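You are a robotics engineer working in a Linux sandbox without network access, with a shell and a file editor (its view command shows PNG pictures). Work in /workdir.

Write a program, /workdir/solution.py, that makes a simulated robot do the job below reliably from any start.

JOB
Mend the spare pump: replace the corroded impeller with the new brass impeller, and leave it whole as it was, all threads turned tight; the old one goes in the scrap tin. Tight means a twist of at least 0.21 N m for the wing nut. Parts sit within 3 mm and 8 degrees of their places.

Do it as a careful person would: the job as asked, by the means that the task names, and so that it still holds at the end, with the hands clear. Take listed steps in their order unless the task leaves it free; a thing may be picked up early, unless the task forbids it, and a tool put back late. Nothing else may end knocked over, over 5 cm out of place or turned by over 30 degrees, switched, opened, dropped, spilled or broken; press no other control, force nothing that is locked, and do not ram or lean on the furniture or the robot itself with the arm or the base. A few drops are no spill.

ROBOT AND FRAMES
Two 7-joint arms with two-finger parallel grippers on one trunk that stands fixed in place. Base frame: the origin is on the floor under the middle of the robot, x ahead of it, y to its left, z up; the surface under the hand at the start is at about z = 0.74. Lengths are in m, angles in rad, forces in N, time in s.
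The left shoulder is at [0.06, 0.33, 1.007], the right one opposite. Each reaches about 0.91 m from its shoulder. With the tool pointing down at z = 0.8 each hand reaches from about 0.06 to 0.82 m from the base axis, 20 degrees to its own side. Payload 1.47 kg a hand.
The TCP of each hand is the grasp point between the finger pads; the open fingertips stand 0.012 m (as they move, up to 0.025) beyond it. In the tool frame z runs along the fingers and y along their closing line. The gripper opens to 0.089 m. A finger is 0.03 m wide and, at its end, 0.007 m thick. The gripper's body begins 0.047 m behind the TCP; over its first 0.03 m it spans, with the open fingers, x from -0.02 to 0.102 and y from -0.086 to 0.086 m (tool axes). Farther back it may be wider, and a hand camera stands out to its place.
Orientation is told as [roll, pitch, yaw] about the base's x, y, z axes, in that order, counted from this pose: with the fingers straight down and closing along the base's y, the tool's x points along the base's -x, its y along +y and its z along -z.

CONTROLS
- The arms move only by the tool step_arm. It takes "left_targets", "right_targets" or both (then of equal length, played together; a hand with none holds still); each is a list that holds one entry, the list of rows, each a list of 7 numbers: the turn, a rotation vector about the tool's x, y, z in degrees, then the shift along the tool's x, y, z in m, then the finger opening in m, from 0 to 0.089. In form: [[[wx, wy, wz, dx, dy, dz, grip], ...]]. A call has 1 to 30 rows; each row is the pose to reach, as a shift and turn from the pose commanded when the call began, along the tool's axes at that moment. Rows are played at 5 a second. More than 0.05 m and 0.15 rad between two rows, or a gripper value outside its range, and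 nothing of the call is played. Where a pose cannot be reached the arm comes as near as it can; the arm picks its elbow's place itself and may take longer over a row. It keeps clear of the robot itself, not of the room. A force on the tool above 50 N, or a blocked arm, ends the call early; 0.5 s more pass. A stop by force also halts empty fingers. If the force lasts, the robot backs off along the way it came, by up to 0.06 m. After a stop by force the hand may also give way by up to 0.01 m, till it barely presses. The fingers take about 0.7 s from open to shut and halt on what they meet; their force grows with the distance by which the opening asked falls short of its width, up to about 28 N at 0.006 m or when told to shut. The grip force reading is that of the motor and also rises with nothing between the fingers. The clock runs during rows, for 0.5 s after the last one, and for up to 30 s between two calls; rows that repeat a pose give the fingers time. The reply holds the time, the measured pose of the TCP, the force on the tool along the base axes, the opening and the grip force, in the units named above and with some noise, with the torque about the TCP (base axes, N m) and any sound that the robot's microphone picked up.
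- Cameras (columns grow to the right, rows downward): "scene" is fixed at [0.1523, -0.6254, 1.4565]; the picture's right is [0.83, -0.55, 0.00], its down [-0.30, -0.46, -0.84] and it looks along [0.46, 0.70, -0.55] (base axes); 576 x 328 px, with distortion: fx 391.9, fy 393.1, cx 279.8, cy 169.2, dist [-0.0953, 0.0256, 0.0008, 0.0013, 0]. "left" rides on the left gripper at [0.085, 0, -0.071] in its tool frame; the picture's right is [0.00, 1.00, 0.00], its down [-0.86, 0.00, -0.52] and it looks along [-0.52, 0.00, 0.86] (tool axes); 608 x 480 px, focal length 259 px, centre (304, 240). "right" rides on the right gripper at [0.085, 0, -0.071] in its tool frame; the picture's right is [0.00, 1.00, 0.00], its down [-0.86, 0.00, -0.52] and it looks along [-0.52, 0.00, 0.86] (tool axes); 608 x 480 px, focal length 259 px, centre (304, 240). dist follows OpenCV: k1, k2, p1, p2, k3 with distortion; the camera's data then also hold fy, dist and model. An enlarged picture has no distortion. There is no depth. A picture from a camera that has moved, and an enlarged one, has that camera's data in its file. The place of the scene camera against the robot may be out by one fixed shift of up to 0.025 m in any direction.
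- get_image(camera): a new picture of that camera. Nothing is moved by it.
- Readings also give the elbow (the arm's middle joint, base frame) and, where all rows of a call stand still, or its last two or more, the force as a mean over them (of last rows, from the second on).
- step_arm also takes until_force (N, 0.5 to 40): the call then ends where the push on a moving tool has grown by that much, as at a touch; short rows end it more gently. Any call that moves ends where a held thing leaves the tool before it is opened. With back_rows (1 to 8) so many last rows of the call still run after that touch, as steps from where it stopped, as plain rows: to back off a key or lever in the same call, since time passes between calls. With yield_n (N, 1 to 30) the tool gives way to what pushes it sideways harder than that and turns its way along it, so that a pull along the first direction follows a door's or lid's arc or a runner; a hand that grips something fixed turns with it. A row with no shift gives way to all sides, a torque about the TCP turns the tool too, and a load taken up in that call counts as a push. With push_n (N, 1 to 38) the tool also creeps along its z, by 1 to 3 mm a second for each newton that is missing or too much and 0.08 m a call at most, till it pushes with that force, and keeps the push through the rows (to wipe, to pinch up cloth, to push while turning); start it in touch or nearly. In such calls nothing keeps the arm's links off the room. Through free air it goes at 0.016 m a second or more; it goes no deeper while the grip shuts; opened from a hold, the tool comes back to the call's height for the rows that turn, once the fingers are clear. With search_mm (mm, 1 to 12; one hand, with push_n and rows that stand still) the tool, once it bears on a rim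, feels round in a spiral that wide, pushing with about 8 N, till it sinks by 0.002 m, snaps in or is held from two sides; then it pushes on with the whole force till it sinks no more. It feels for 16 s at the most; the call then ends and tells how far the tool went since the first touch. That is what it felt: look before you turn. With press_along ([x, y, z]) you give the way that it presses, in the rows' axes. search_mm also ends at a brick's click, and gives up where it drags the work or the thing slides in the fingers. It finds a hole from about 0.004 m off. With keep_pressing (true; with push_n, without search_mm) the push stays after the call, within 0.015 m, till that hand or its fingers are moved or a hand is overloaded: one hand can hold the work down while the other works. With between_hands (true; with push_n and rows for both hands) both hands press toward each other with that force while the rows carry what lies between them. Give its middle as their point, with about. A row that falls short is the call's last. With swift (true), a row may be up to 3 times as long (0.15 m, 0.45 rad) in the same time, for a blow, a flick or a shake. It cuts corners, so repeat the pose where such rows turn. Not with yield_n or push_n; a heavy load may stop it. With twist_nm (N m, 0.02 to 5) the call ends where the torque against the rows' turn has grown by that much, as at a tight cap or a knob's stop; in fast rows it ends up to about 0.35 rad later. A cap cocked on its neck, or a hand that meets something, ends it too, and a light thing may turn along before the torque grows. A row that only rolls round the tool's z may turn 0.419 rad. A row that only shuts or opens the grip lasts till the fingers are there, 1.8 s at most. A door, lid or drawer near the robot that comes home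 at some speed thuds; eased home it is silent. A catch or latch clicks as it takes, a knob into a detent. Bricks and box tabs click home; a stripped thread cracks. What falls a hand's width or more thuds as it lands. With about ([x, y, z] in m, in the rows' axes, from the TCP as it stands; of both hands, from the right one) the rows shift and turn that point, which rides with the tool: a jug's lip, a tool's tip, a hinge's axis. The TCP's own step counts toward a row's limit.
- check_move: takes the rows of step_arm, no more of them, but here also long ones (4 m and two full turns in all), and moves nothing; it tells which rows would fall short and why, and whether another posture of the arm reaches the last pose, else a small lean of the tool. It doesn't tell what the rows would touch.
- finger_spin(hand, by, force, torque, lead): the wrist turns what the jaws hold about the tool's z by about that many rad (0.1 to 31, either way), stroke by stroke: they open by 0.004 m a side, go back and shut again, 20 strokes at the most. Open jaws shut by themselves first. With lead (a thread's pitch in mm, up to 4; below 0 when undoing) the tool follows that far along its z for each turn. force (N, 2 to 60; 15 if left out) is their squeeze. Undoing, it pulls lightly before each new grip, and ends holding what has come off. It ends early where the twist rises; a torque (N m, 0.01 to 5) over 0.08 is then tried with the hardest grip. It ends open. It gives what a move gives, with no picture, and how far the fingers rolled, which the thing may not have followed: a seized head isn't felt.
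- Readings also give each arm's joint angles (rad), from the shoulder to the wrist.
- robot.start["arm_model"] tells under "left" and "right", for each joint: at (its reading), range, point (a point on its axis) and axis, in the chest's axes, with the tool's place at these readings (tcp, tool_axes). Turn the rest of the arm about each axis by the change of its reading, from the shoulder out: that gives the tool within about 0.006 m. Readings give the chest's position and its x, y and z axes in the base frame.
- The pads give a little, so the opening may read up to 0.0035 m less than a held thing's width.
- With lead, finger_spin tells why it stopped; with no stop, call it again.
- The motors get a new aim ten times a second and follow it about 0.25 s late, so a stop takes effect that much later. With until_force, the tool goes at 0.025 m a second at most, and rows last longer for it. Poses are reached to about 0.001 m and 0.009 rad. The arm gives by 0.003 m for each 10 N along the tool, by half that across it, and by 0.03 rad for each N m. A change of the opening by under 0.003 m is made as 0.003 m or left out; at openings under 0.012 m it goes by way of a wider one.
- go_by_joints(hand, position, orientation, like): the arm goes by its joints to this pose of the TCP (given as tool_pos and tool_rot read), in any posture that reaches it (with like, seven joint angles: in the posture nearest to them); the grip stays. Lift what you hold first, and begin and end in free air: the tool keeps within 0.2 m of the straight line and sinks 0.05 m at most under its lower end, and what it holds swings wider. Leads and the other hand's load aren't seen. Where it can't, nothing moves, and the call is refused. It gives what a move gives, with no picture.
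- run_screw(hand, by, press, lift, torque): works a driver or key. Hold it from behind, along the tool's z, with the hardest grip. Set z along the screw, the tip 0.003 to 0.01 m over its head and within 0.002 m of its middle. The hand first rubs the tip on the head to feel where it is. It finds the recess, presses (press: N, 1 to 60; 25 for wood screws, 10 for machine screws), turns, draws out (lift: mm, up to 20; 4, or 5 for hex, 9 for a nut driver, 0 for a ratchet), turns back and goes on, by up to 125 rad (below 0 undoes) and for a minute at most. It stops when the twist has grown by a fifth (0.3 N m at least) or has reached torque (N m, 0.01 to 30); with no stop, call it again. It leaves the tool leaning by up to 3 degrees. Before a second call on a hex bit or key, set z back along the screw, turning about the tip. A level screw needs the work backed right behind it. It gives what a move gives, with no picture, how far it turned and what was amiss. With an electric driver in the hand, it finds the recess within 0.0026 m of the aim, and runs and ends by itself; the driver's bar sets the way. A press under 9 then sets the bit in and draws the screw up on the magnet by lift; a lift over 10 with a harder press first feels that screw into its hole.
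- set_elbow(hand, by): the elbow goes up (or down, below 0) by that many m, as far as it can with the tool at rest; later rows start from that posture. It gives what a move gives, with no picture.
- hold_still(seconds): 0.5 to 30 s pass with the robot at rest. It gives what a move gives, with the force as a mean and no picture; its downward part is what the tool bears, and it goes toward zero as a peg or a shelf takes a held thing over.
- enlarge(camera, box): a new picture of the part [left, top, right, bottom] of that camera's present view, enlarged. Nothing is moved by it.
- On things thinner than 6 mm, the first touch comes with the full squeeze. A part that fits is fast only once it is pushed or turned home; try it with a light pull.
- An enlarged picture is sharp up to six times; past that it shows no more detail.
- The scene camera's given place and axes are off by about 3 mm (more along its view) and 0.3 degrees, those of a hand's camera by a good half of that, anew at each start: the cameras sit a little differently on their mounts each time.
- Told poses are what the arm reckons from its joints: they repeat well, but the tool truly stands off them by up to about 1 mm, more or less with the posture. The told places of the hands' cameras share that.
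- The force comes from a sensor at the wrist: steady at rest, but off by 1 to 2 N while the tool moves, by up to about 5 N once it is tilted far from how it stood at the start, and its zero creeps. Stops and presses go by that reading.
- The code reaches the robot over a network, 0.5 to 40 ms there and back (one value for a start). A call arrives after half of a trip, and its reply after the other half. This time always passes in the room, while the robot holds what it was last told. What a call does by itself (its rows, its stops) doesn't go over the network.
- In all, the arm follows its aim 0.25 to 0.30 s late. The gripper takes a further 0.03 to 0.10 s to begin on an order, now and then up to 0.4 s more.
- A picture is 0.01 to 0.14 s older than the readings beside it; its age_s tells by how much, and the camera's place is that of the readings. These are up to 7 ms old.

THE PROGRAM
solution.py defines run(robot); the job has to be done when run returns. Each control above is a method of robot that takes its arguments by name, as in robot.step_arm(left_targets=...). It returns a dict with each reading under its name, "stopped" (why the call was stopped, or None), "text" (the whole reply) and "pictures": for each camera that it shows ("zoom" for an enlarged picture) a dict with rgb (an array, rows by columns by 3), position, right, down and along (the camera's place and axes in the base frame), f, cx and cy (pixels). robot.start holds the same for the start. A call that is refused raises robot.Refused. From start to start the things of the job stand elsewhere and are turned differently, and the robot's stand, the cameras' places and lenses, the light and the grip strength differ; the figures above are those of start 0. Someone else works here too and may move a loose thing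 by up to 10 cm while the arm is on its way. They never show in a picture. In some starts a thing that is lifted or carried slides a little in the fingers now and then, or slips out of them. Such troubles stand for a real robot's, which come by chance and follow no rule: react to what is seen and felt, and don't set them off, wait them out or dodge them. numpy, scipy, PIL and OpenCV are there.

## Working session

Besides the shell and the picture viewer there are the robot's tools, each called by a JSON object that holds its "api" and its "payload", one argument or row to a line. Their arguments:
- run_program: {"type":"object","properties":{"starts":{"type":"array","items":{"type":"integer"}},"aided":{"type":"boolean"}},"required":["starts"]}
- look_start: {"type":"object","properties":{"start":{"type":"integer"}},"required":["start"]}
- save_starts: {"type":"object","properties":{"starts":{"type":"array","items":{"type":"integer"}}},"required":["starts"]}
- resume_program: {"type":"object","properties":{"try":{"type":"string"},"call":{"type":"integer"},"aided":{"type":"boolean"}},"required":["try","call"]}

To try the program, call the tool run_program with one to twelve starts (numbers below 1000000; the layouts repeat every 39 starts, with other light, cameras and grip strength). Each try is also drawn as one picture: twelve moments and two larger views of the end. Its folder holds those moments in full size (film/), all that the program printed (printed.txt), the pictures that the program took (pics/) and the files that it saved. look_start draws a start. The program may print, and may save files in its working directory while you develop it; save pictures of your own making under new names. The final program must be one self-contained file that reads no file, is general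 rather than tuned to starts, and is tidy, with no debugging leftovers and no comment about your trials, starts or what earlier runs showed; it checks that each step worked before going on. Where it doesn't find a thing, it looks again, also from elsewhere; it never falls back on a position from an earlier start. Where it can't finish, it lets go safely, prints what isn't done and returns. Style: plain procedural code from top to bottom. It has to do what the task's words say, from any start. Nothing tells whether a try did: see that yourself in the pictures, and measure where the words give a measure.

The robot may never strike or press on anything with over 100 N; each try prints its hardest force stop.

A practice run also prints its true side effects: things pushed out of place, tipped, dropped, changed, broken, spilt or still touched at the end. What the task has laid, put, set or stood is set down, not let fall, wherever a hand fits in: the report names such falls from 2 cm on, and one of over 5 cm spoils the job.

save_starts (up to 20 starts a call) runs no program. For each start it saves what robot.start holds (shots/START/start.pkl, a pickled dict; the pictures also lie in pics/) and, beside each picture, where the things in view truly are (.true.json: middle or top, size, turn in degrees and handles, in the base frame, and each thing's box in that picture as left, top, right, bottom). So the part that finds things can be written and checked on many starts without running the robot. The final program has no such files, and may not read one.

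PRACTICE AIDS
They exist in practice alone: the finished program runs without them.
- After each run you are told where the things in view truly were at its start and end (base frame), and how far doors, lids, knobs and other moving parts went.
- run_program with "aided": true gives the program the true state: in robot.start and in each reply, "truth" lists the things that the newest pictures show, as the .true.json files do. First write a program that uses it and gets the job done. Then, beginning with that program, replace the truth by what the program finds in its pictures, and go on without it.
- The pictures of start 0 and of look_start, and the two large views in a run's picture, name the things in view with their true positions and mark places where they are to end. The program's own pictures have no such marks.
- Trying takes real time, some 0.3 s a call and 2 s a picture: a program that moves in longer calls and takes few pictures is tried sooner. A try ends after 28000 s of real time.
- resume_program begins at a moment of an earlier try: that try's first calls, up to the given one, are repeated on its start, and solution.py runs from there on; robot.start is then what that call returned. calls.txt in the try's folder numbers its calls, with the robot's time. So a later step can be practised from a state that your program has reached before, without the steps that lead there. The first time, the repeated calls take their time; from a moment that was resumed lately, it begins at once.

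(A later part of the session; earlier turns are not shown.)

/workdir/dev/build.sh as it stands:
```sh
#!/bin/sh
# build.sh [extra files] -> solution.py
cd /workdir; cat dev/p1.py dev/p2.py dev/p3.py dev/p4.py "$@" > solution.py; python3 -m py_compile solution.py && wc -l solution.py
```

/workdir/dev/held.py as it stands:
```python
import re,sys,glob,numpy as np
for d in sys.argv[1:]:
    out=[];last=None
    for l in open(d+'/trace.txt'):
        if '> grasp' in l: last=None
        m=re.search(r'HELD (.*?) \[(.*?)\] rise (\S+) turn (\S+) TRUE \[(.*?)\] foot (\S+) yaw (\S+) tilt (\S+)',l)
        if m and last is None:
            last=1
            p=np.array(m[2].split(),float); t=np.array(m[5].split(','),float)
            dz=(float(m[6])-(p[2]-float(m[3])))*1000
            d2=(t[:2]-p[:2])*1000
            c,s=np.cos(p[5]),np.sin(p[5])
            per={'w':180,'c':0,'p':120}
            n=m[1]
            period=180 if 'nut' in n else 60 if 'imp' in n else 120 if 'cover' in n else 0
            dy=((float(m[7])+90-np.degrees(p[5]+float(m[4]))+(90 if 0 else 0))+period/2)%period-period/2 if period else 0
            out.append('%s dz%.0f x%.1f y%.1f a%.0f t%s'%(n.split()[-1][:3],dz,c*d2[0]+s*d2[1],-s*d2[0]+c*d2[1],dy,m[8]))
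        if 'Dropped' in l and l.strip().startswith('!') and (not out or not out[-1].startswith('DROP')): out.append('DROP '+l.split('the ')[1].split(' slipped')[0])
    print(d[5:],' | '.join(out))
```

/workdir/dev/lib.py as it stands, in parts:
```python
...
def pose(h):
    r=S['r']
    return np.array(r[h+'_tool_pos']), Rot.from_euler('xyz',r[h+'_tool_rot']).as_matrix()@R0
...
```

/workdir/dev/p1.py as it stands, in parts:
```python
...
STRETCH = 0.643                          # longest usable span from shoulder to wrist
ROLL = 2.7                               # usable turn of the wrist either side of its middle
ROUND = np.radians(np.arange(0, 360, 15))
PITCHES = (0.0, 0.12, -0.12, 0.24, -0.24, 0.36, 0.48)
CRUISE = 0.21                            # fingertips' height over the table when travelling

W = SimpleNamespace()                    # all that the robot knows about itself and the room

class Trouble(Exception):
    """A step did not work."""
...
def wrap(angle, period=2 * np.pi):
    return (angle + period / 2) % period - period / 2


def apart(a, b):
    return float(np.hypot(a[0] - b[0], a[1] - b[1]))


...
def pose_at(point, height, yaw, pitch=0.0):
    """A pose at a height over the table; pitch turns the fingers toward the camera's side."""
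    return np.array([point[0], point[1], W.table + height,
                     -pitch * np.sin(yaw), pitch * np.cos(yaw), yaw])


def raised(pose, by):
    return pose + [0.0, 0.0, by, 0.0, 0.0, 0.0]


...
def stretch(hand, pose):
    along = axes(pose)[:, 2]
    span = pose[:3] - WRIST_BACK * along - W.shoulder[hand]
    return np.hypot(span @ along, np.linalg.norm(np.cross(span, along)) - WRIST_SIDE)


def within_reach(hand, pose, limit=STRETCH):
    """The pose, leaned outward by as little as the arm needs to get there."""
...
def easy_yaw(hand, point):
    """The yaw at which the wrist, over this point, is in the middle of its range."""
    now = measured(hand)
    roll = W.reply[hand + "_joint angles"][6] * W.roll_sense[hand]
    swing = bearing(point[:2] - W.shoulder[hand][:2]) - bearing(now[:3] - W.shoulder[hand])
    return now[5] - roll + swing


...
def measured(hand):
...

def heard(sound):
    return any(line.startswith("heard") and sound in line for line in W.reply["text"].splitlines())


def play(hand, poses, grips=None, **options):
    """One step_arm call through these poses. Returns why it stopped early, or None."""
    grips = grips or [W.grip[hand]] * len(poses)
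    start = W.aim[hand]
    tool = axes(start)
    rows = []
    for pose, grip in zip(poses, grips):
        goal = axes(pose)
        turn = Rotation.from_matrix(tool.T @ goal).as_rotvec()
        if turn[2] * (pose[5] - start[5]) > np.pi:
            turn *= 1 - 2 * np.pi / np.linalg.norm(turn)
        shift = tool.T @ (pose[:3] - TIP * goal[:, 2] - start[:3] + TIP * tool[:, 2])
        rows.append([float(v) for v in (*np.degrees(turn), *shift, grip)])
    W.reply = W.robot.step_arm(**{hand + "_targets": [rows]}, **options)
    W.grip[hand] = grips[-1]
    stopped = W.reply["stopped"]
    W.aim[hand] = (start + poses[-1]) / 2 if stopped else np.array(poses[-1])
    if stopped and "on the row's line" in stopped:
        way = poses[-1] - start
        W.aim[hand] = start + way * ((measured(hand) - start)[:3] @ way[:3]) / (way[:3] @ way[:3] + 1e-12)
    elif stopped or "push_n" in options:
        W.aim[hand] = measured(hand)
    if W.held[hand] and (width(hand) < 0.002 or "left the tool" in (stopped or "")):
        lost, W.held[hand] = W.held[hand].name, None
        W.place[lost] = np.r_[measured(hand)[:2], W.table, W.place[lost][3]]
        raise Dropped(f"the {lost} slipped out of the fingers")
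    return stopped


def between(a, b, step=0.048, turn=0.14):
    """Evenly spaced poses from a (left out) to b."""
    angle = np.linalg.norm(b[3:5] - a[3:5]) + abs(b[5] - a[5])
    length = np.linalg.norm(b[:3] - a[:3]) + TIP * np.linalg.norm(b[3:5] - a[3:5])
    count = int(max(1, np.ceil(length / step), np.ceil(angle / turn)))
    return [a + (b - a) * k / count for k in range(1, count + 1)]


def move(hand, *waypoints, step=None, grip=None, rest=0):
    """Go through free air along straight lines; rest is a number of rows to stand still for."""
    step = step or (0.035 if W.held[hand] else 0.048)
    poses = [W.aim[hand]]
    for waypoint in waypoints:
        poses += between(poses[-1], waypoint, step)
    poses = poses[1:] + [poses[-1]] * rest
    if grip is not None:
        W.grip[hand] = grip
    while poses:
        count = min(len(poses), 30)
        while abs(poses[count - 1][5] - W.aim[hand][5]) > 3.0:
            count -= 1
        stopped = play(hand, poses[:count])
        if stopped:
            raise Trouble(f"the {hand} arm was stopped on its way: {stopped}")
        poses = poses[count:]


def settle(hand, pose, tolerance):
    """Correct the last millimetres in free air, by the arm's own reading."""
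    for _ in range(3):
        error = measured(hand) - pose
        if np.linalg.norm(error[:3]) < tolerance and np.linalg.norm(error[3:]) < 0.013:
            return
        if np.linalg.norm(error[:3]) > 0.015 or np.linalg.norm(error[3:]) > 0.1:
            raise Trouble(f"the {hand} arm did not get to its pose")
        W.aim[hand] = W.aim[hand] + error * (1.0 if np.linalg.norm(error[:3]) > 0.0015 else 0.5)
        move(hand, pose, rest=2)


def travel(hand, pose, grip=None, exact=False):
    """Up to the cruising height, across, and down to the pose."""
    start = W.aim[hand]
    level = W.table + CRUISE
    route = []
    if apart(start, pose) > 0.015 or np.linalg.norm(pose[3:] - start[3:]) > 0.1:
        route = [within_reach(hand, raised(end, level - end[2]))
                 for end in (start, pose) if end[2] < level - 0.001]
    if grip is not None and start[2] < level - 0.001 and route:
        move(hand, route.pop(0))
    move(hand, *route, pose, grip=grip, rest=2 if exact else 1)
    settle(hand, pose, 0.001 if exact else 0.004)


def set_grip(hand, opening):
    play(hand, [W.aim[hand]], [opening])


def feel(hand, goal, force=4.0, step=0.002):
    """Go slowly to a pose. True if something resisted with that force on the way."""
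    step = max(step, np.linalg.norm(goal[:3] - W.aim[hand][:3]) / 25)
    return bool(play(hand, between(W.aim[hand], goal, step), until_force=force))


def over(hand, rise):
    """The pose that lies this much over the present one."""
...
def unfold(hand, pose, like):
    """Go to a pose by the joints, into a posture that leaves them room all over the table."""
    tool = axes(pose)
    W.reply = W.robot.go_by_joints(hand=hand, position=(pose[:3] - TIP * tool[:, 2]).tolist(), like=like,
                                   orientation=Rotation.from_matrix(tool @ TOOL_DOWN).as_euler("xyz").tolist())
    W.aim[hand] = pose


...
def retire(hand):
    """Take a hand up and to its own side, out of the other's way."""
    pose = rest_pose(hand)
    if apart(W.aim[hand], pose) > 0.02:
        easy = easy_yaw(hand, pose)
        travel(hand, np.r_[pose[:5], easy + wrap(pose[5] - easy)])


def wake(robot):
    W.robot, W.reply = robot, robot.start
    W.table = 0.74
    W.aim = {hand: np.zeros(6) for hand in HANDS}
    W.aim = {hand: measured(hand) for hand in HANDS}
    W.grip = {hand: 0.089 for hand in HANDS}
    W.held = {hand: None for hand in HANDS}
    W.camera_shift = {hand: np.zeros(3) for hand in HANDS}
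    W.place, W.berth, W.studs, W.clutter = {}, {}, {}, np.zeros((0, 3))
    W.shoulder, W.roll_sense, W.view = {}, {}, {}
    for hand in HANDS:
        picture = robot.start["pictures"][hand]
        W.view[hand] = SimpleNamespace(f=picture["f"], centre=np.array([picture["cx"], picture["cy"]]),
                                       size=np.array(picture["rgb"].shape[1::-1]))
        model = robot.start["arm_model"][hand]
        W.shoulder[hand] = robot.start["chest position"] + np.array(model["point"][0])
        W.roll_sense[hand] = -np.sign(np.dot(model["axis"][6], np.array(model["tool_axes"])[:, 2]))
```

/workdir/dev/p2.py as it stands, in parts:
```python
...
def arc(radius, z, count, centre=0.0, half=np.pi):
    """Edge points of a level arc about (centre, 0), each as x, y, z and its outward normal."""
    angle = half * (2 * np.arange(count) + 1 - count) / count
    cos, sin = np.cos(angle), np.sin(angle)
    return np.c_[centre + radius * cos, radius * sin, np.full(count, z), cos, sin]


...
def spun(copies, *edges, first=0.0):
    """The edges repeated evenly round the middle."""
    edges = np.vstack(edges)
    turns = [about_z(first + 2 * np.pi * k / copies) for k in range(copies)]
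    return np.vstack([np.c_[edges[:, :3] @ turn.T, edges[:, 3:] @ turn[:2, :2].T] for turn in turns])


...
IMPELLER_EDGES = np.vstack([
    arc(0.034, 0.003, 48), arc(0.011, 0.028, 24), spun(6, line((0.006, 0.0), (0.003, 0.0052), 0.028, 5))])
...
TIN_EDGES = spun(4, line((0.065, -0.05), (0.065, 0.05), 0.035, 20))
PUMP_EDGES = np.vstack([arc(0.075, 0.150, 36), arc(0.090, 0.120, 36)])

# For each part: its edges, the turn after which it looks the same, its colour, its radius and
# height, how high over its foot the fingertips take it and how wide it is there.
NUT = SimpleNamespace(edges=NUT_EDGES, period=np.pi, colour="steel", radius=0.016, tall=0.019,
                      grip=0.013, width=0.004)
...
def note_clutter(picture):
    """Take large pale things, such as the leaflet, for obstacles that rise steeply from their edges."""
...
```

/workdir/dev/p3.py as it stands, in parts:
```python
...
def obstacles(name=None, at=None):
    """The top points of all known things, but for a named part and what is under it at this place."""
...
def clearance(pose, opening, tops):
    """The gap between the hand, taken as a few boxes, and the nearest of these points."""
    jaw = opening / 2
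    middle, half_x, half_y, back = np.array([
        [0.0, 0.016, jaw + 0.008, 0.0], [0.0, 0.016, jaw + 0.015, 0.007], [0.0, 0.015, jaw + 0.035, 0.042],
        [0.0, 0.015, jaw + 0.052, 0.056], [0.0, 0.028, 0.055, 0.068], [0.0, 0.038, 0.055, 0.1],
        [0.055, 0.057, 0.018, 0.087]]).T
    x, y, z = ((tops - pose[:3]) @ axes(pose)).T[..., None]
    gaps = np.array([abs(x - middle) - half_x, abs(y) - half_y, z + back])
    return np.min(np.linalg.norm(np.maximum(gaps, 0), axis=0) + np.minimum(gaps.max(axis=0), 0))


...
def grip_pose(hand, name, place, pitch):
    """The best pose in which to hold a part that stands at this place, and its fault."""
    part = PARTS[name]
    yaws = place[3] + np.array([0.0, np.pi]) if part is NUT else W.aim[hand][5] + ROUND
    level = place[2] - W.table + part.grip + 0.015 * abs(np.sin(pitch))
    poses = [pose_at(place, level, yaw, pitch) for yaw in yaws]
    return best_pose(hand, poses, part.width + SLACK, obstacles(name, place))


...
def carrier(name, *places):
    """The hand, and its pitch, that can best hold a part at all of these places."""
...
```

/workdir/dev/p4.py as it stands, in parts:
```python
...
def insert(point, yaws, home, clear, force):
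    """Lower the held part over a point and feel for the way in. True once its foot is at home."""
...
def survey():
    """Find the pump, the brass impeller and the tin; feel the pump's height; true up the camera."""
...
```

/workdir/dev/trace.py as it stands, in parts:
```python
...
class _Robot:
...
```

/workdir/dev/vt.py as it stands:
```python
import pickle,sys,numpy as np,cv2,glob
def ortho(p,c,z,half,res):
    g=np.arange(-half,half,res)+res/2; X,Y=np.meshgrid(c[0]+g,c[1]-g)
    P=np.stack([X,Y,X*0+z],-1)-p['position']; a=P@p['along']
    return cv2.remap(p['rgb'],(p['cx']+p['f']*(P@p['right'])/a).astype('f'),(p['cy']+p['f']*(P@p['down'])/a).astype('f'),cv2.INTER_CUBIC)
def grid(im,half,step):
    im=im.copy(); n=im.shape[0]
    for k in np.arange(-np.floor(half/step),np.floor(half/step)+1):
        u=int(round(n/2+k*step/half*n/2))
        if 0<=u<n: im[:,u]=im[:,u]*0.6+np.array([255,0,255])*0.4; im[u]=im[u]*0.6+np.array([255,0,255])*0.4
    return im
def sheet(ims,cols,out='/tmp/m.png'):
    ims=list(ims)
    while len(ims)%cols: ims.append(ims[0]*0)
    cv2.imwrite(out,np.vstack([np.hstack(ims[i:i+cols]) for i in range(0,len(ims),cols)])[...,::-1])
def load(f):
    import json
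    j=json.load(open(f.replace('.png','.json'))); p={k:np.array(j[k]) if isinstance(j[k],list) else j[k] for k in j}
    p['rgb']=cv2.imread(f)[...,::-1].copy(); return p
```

```bash
cd /workdir
python3 - <<'E'
import re
def sub(f,a,b):
    s=open(f).read(); assert s.count(a)==1,(f,a,s.count(a)); open(f,'w').write(s.replace(a,b))
p1,p2,p3,p4=['dev/p%d.py'%i for i in (1,2,3,4)]
s=open(p1).read()
a=s.index('def settle('); b=s.index('def set_grip(')
s=s[:a]+'''def settle(hand, pose, tolerance):
    """Correct the last millimetres in free air, by the arm's own reading."""
    for _ in range(3):
        error = measured(hand) - pose
        if np.linalg.norm(error[:3]) < tolerance and np.linalg.norm(error[3:]) < 4 * tolerance + 0.009:
            return
        W.aim[hand] = W.aim[hand] + error * (1.0 if np.linalg.norm(error[:3]) > 0.0015 else 0.5)
        move(hand, pose, rest=2)
    if np.linalg.norm(measured(hand)[:3] - pose[:3]) > 0.005:
        raise Trouble(f"the {hand} arm did not get to its pose")


def at_least(hand, pose, level):
    """The pose, raised if need be to this height over the table."""
    return within_reach(hand, raised(pose, max(0.0, W.table + level - pose[2])))


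def travel(hand, pose, grip=None, exact=False):
    """Up to the cruising height, across, and down to the pose."""
    start = W.aim[hand]
    if apart(start, pose) > 0.015 or np.linalg.norm(pose[3:] - start[3:]) > 0.1:
        if start[2] < W.table + CRUISE - 0.001:
            move(hand, at_least(hand, start, CRUISE))
        above = at_least(hand, pose, CRUISE)
        move(hand, above, grip=grip)
        joints = W.reply[hand + "_joint angles"]
        if abs(joints[0]) > SWING:
            move(hand, at_least(hand, (start + pose) / 2, ALOFT))
            unfold(hand, at_least(hand, pose, ALOFT), [0.0, 0.5, 0.0, 1.2, 0.0, 1.8, float(joints[6])])
            move(hand, above)
        settle(hand, above, 0.004)
    if exact or grip not in (None, W.grip[hand]) or not np.allclose(pose, W.aim[hand], atol=0.0005):
        move(hand, pose, grip=grip, rest=2 if exact else 1)
        settle(hand, pose, 0.001 if exact else 0.004)


'''+s[b:]
a=s.index('def heard('); b=s.index('def play(')
s=s[:a]+s[b:]
open(p1,'w').write(s)
sub(p1,'''ROUND = np''','''SWING = 2.4                              # usable turn of the shoulder's first joint
ROUND = np''')
sub(p1,'''when travelling
''','''when travelling
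ALOFT = 0.36                             # and when the arm changes its posture
''')
sub(p1,'''    poses = [W.aim[hand]]
    for waypoint in waypoints:
        poses += between(poses[-1], waypoint, step)
    poses = poses[1:] + [poses[-1]] * rest
''','''    poses = between(W.aim[hand], pose, 0.035 if W.held[hand] else 0.048) + [pose] * rest
''')
sub(p1,'''def move(hand, *waypoints, step=None, grip=None, rest=0):
    """Go through free air along straight lines; rest is a number of rows to stand still for."""
    step = step or (0.035 if W.held[hand] else 0.048)
''','''def move(hand, pose, grip=None, rest=0):
    """Go through free air along a straight line; rest is a number of rows to stand still for."""
''')
sub(p1,'def between(a, b, step=0.048, turn=0.14):','def between(a, b, step):')
sub(p1,'np.ceil(angle / turn)','np.ceil(angle / 0.14)')
sub(p1,'''        W.place[lost] = np.r_[measured(hand)[:2], W.table, W.place[lost][3]]
''','''        W.place[lost] = np.r_[measured(hand)[:2], W.table, W.place[lost][3]]
        W.astray.add(lost)
''')
sub(p1,'''    W.shoulder, W.roll_sense''','''    W.astray = set()
    W.shoulder, W.roll_sense''')
sub(p2,'''PUMP_EDGES = np.vstack([arc(0.075, 0.150, 36), arc(0.090, 0.120, 36)])
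''','''PUMP_EDGES = np.vstack([
    arc(0.056, 0.134, 48), arc(0.060, 0.090, 48), arc(0.075, 0.050, 48), spun(3, arc(0.012, 0.146, 16, 0.062)),
    spun(3, arc(0.012, 0.128, 16, 0.080), arc(0.012, 0.128, 16, 0.064), first=np.pi / 3)])
''')
sub(p3,'[0.0, 0.038, 0.055, 0.1],','[0.0, 0.050, 0.060, 0.098],')
sub(p3,'''    yaws = place[3] + np.array([0.0, np.pi]) if part is NUT else W.aim[hand][5] + ROUND
''','''    yaws = W.aim[hand][5] + ROUND
    if part is NUT or (part.edges is IMPELLER_EDGES and not pitch):
        yaws = place[3] + np.arange(0.0, 6.0, part.period)
''')
E
cat > dev/plan.py <<'E'
import sys,pickle,json,glob
sys.path.insert(0,'dev')
exec(open('dev/p1.py').read()+open('dev/p2.py').read()+open('dev/p3.py').read())
from vt import load
def setup(s):
    st=pickle.load(open('shots/%d/start.pkl'%s,'rb')); wake(SimpleNamespace(start=st))
    T={}
    for f in glob.glob('shots/%d/pics/*.true.json'%s):
        for t in json.load(open(f))['things']: T[t['name']]=t
    c=T['pump cover']['centre']; W.place['pump']=np.array([c[0]+.012,c[1],.74,np.pi])
    if 'brass impeller' in T:
        b=T['brass impeller']; W.place['brass impeller']=np.r_[b['centre'][:2],.74,np.radians(b['yaw']+90)]
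    if 'scrap tin' in T:
        b=T['scrap tin']; W.place['scrap tin']=np.r_[b.get('top',b.get('centre'))[:2],.74,np.radians(b['yaw']+90)]
    f=glob.glob('runs/*_start%d/pics/005_left.png'%s)
    if f: note_clutter(load(f[-1]))
    return bool(f)
if __name__=='__main__':
  for s in range(39):
    k=setup(s)
    if 'brass impeller' not in W.place: print(s,'unseen'); continue
    b=W.place['brass impeller']
    try:
        h,p=carrier('brass impeller',b); pose,_=grip_pose(h,'brass impeller',b,p)
        if h!='left' or p: print(s,k,h,p,b[:2].round(2),'yaw %.0f'%np.degrees(wrap(pose[5])),'room %.3f'%clearance(pose,.036,obstacles('brass impeller',b)))
    except Trouble as e: print(s,k,e,[round(grip_pose('left','brass impeller',b,p)[1],3) for p in PITCHES+(.6,.72)])
E
python3 dev/plan.py
```

```text
1 False left 0.12 [ 0.72 -0.03] yaw 135 room 0.026
5 False right 0.0 [ 0.72 -0.09] yaw -11 room 0.062
7 True right 0.12 [ 0.76 -0.06] yaw -150 room 0.054
11 True left -0.12 [0.57 0.23] yaw -0 room 0.006
23 True no hand can get at the brass impeller [np.float64(0.021), np.float64(0.018), np.float64(0.018), np.float64(0.012), np.float64(0.012), np.float64(0.004), np.float64(0.001), 0.0, 0.0]
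26 False right 0.0 [ 0.71 -0.05] yaw 2 room 0.022
31 True right 0.0 [ 0.71 -0.08] yaw -8 room 0.037
36 False right 0.0 [ 0.69 -0.03] yaw -116 room 0.044
37 True no hand can get at the brass impeller [np.float64(0.013), np.float64(0.019), np.float64(0.019), np.float64(0.016), np.float64(0.016), np.float64(0.015), np.float64(0.01), np.float64(0.006), np.float64(0.003)]
```

```bash
cd /workdir && cat > dev/x1.py <<'E'


def run(robot):
    wake(_Robot(robot)); survey()
    pump = W.place["pump"]; h = "left"
    retire("right")
    def go(dx, dy, yaw, opening=0.036):
        p = pump[:3] + [dx, dy, 0]
        easy = easy_yaw(h, p); yaw = easy + wrap(yaw - easy)
        pose = pose_at(p, 0.085, yaw)
        if apart(W.aim[h], pose) > 0.05 or abs(yaw - W.aim[h][5]) > 0.1: travel(h, pose, grip=opening, exact=True)
        else:
            move(h, pose, rest=2); settle(h, pose, 0.001)
        t = feel(h, raised(pose, -0.081), 3.5, 0.003); m = measured(h)
        print('dx %.3f dy %.3f yaw %.1f -> %s gap %.4f back %.4f' % (dx, dy, yaw, t, m[0] - pump[0] - 0.09, 0.128 - m[2] + W.table))
        move(h, pose)
    for dx in (0.112, 0.118, 0.124, 0.129, 0.133, 0.137, 0.141): go(dx, 0, np.pi)
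    for dy in (-0.02, -0.035, -0.05): go(0.12, dy, np.pi)
    for dx in (0.141, 0.133, 0.125): go(dx, 0, np.pi + 0.6)
E
dev/build.sh dev/trace.py dev/x1.py; grep -h -o '"name": "spare pump leaflet"[^}]*' shots/13/pics/*.true.json shots/37/pics/*.true.json shots/2/pics/*.true.json | cut -c1-200
```

```text
1099 solution.py
```

{"api": "run_program", "payload": {
  "starts": [13],
  "aided": true
}}

```text
start 13: the program ran to its end; ended at 131 s after 60 calls; force stops 0; side effects: none; picture: runs/020_start13/film.png
truly, at the start (base frame, m): brass impeller middle [0.478, 0.095, 0.754], turned -90.0 degrees; pump cover middle [0.618, 0.25, 0.886], turned -90.0 degrees; shaft cap middle [0.63, 0.25, 0.888], turned -90.0 degrees; wing nut middle [0.568, 0.25, 0.884], turned -90.0 degrees; wing nut middle [0.661, 0.196, 0.884], turned -90.0 degrees; wing nut middle [0.661, 0.304, 0.884], turned -90.0 degrees; scrap tin top [0.761, -0.072, 0.744], turned -111.0 degrees
truly, at the end (base frame, m): brass impeller middle [0.478, 0.095, 0.754], turned -90.0 degrees; pump cover middle [0.618, 0.25, 0.886], turned -90.0 degrees; shaft cap middle [0.63, 0.25, 0.888], turned -90.0 degrees; wing nut middle [0.568, 0.25, 0.884], turned -90.0 degrees; wing nut middle [0.661, 0.196, 0.884], turned -90.0 degrees; wing nut middle [0.661, 0.304, 0.884], turned -90.0 degrees; corroded impeller middle [0.63, 0.25, 0.866], turned -90.0 degrees; scrap tin top [0.761, -0.072, 0.744], turned -111.0 degrees; scrap tin middle [0.761, -0.072, 0.757], turned -111.0 degrees; spare pump leaflet middle [0.89, 0.561, 0.873], turned -102.0 degrees
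dx 0.112 dy 0.000 yaw 3.1 -> True gap 0.0221 back 0.1005
dx 0.118 dy 0.000 yaw 3.1 -> True gap 0.0285 back 0.1084
dx 0.124 dy 0.000 yaw 3.1 -> True gap 0.0348 back 0.1083
dx 0.129 dy 0.000 yaw 3.1 -> True gap 0.0392 back 0.1083
dx 0.133 dy 0.000 yaw 3.1 -> True gap 0.0435 back 0.1083
dx 0.137 dy 0.000 yaw 3.1 -> True gap 0.0469 back 0.1086
dx 0.141 dy 0.000 yaw 3.1 -> True gap 0.0509 back 0.1085
dx 0.120 dy -0.020 yaw 3.1 -> True gap 0.0307 back 0.1103
dx 0.120 dy -0.035 yaw 3.1 -> False gap 0.0300 back 0.1240
dx 0.120 dy -0.050 yaw 3.1 -> False gap 0.0304 back 0.1235
dx 0.141 dy 0.000 yaw 3.7 -> False gap 0.0512 back 0.1245
dx 0.133 dy 0.000 yaw 3.7 -> False gap 0.0426 back 0.1241
dx 0.125 dy 0.000 yaw 3.7 -> True gap 0.0350 back 0.1111
```

```bash
cd /workdir && python3 - <<'E'
import cv2,glob,numpy as np
ims=[]
for f in sorted(glob.glob('runs/020_start13/film/*'))[::2]:
    i=cv2.imread(f); ims.append(cv2.resize(i,(900,int(900*i.shape[0]/i.shape[1])),interpolation=cv2.INTER_CUBIC))
cv2.imwrite('/tmp/m.png',np.vstack([np.hstack(ims[i:i+2]) for i in (0,2,4)]))
E
```

```text
(no output)
```

View /tmp/m.png

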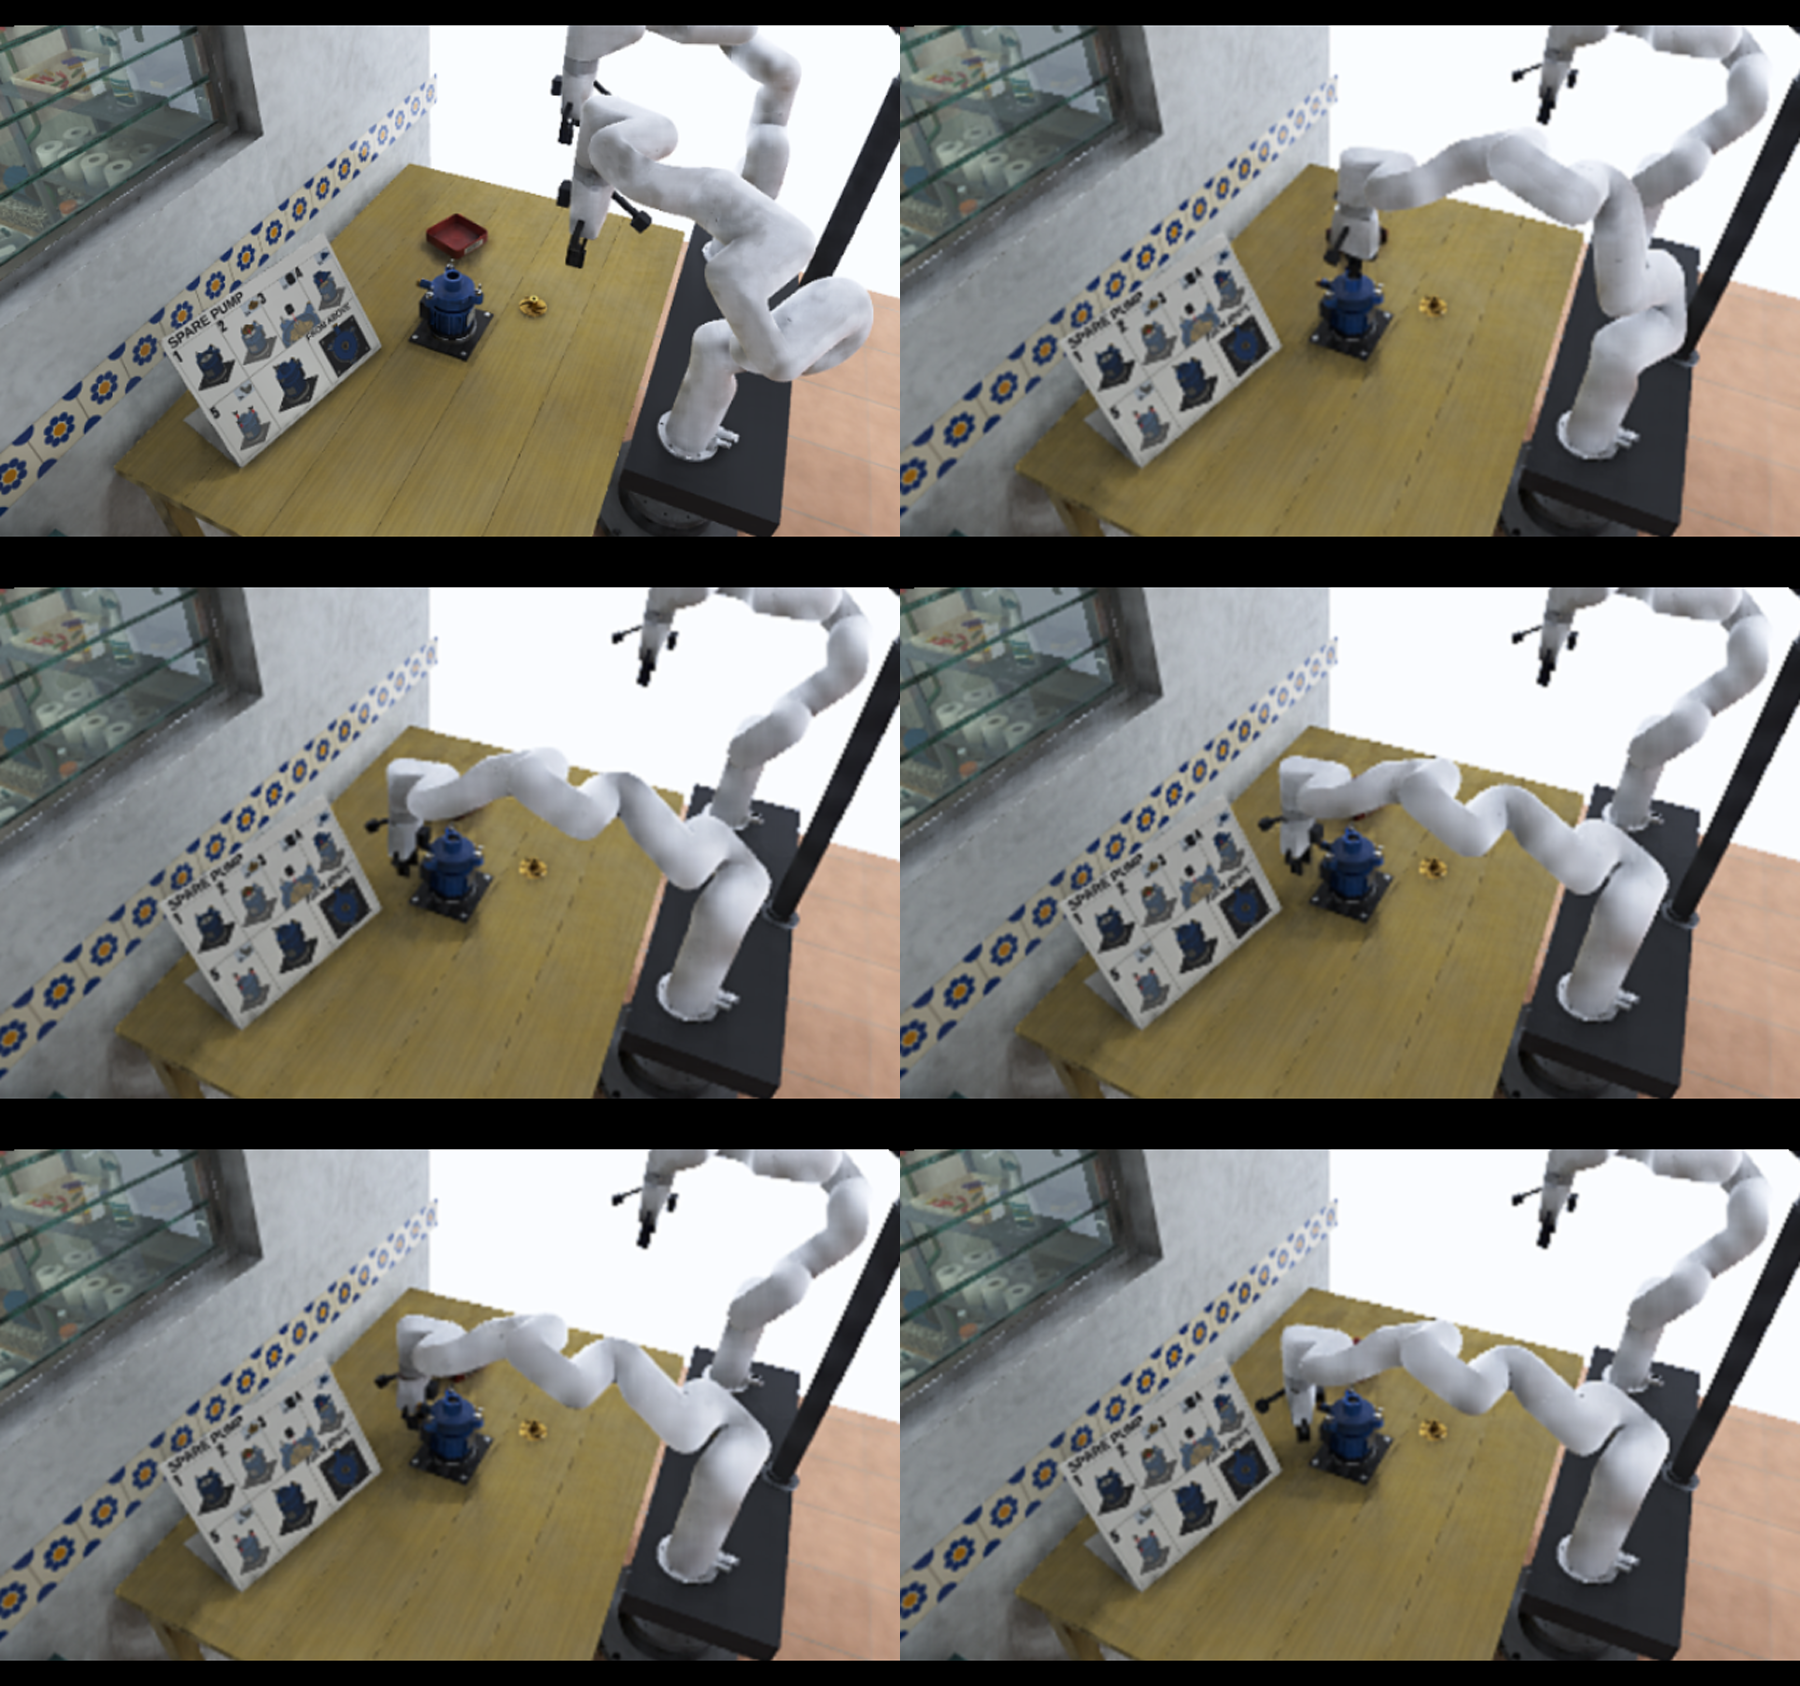

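```bash
cd /workdir
python3 - <<'E'
def sub(f,a,b):
    s=open(f).read(); assert s.count(a)==1,(f,a,s.count(a)); open(f,'w').write(s.replace(a,b))
sub('dev/p3.py','''[0.0, 0.028, 0.055, 0.068], [0.0, 0.050, 0.060, 0.098],
        [0.055, 0.057, 0.018, 0.087]]).T''','''[0.0, 0.027, 0.055, 0.068], [0.0, 0.038, 0.055, 0.125],
        [0.055, 0.057, 0.018, 0.087], [-0.03, 0.033, 0.02, 0.106]]).T''')
sub('dev/p1.py','PITCHES = (0.0, 0.12, -0.12, 0.24, -0.24, 0.36, 0.48)','PITCHES = (0.0, 0.12, -0.12, 0.24, -0.24, 0.36, -0.36, 0.48, 0.6)')
E
python3 dev/plan.py
```

```text
1 False left 0.12 [ 0.72 -0.03] yaw 135 room 0.038
3 True left 0.12 [0.5  0.14] yaw -135 room 0.010
5 False right 0.0 [ 0.72 -0.09] yaw -11 room 0.072
7 True right 0.12 [ 0.76 -0.06] yaw -150 room 0.054
11 True left -0.12 [0.57 0.23] yaw 15 room 0.008
23 True left 0.24 [0.75 0.16] yaw 75 room 0.006
26 False right 0.0 [ 0.71 -0.05] yaw 2 room 0.028
31 True right 0.0 [ 0.71 -0.08] yaw -8 room 0.037
36 False right 0.0 [ 0.69 -0.03] yaw -116 room 0.055
37 True no hand can get at the brass impeller [np.float64(0.01), np.float64(0.011), np.float64(0.01), np.float64(0.009), np.float64(0.009), np.float64(0.007), np.float64(0.008), np.float64(0.004), np.float64(0.003), np.float64(0.003), np.float64(0.003)]
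```

```bash
cd /workdir && cat > /tmp/q.py <<'E'
exec(open('dev/plan.py').read().split("if __name__")[0])
setup(37); b=W.place['brass impeller']; cl=W.clutter; W.clutter=cl[:0]; pu=obstacles('brass impeller',b)
for p in (0,.12,-.12,.24):
    print(p,' '.join('%d:%.0f/%.0f/%.0f'%(y,1000*clearance(q,.036,pu),1000*clearance(q,.036,cl),1000*(STRETCH-stretch('left',q))) for y in range(90,271,15) for q in [pose_at(b,.012+.015*abs(np.sin(p)),np.radians(y),p)]))
E
python3 /tmp/q.py
```

```text
0 90:-14/76/10 105:-13/75/10 120:-7/66/10 135:1/58/10 150:-10/57/10 165:-10/56/10 180:-10/56/10 195:-10/58/10 210:0/48/10 225:-6/33/10 240:-14/26/10 255:-14/25/10 270:-14/26/10
0.12 90:-14/63/14 105:-17/64/22 120:-17/61/29 135:-11/56/36 150:-11/54/40 165:-14/56/42 180:-15/58/42 195:-12/63/40 210:-9/59/36 225:-18/44/30 240:-18/42/22 255:-14/39/14 270:-12/39/6
-0.12 90:-12/90/6 105:-5/86/-3 120:7/71/-10 135:1/62/-16 150:-3/60/-20 165:-2/56/-23 180:-2/55/-23 195:-2/55/-21 210:0/36/-17 225:8/24/-11 240:-4/12/-3 255:-11/12/5 270:-14/15/14
0.24 90:-9/49/15 105:-17/52/32 120:-23/56/47 135:-24/54/59 150:-18/51/68 165:-19/56/72 180:-17/60/73 195:-17/68/68 210:-23/69/60 225:-24/59/48 240:-18/54/33 255:-12/55/17 270:-4/53/-0
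```

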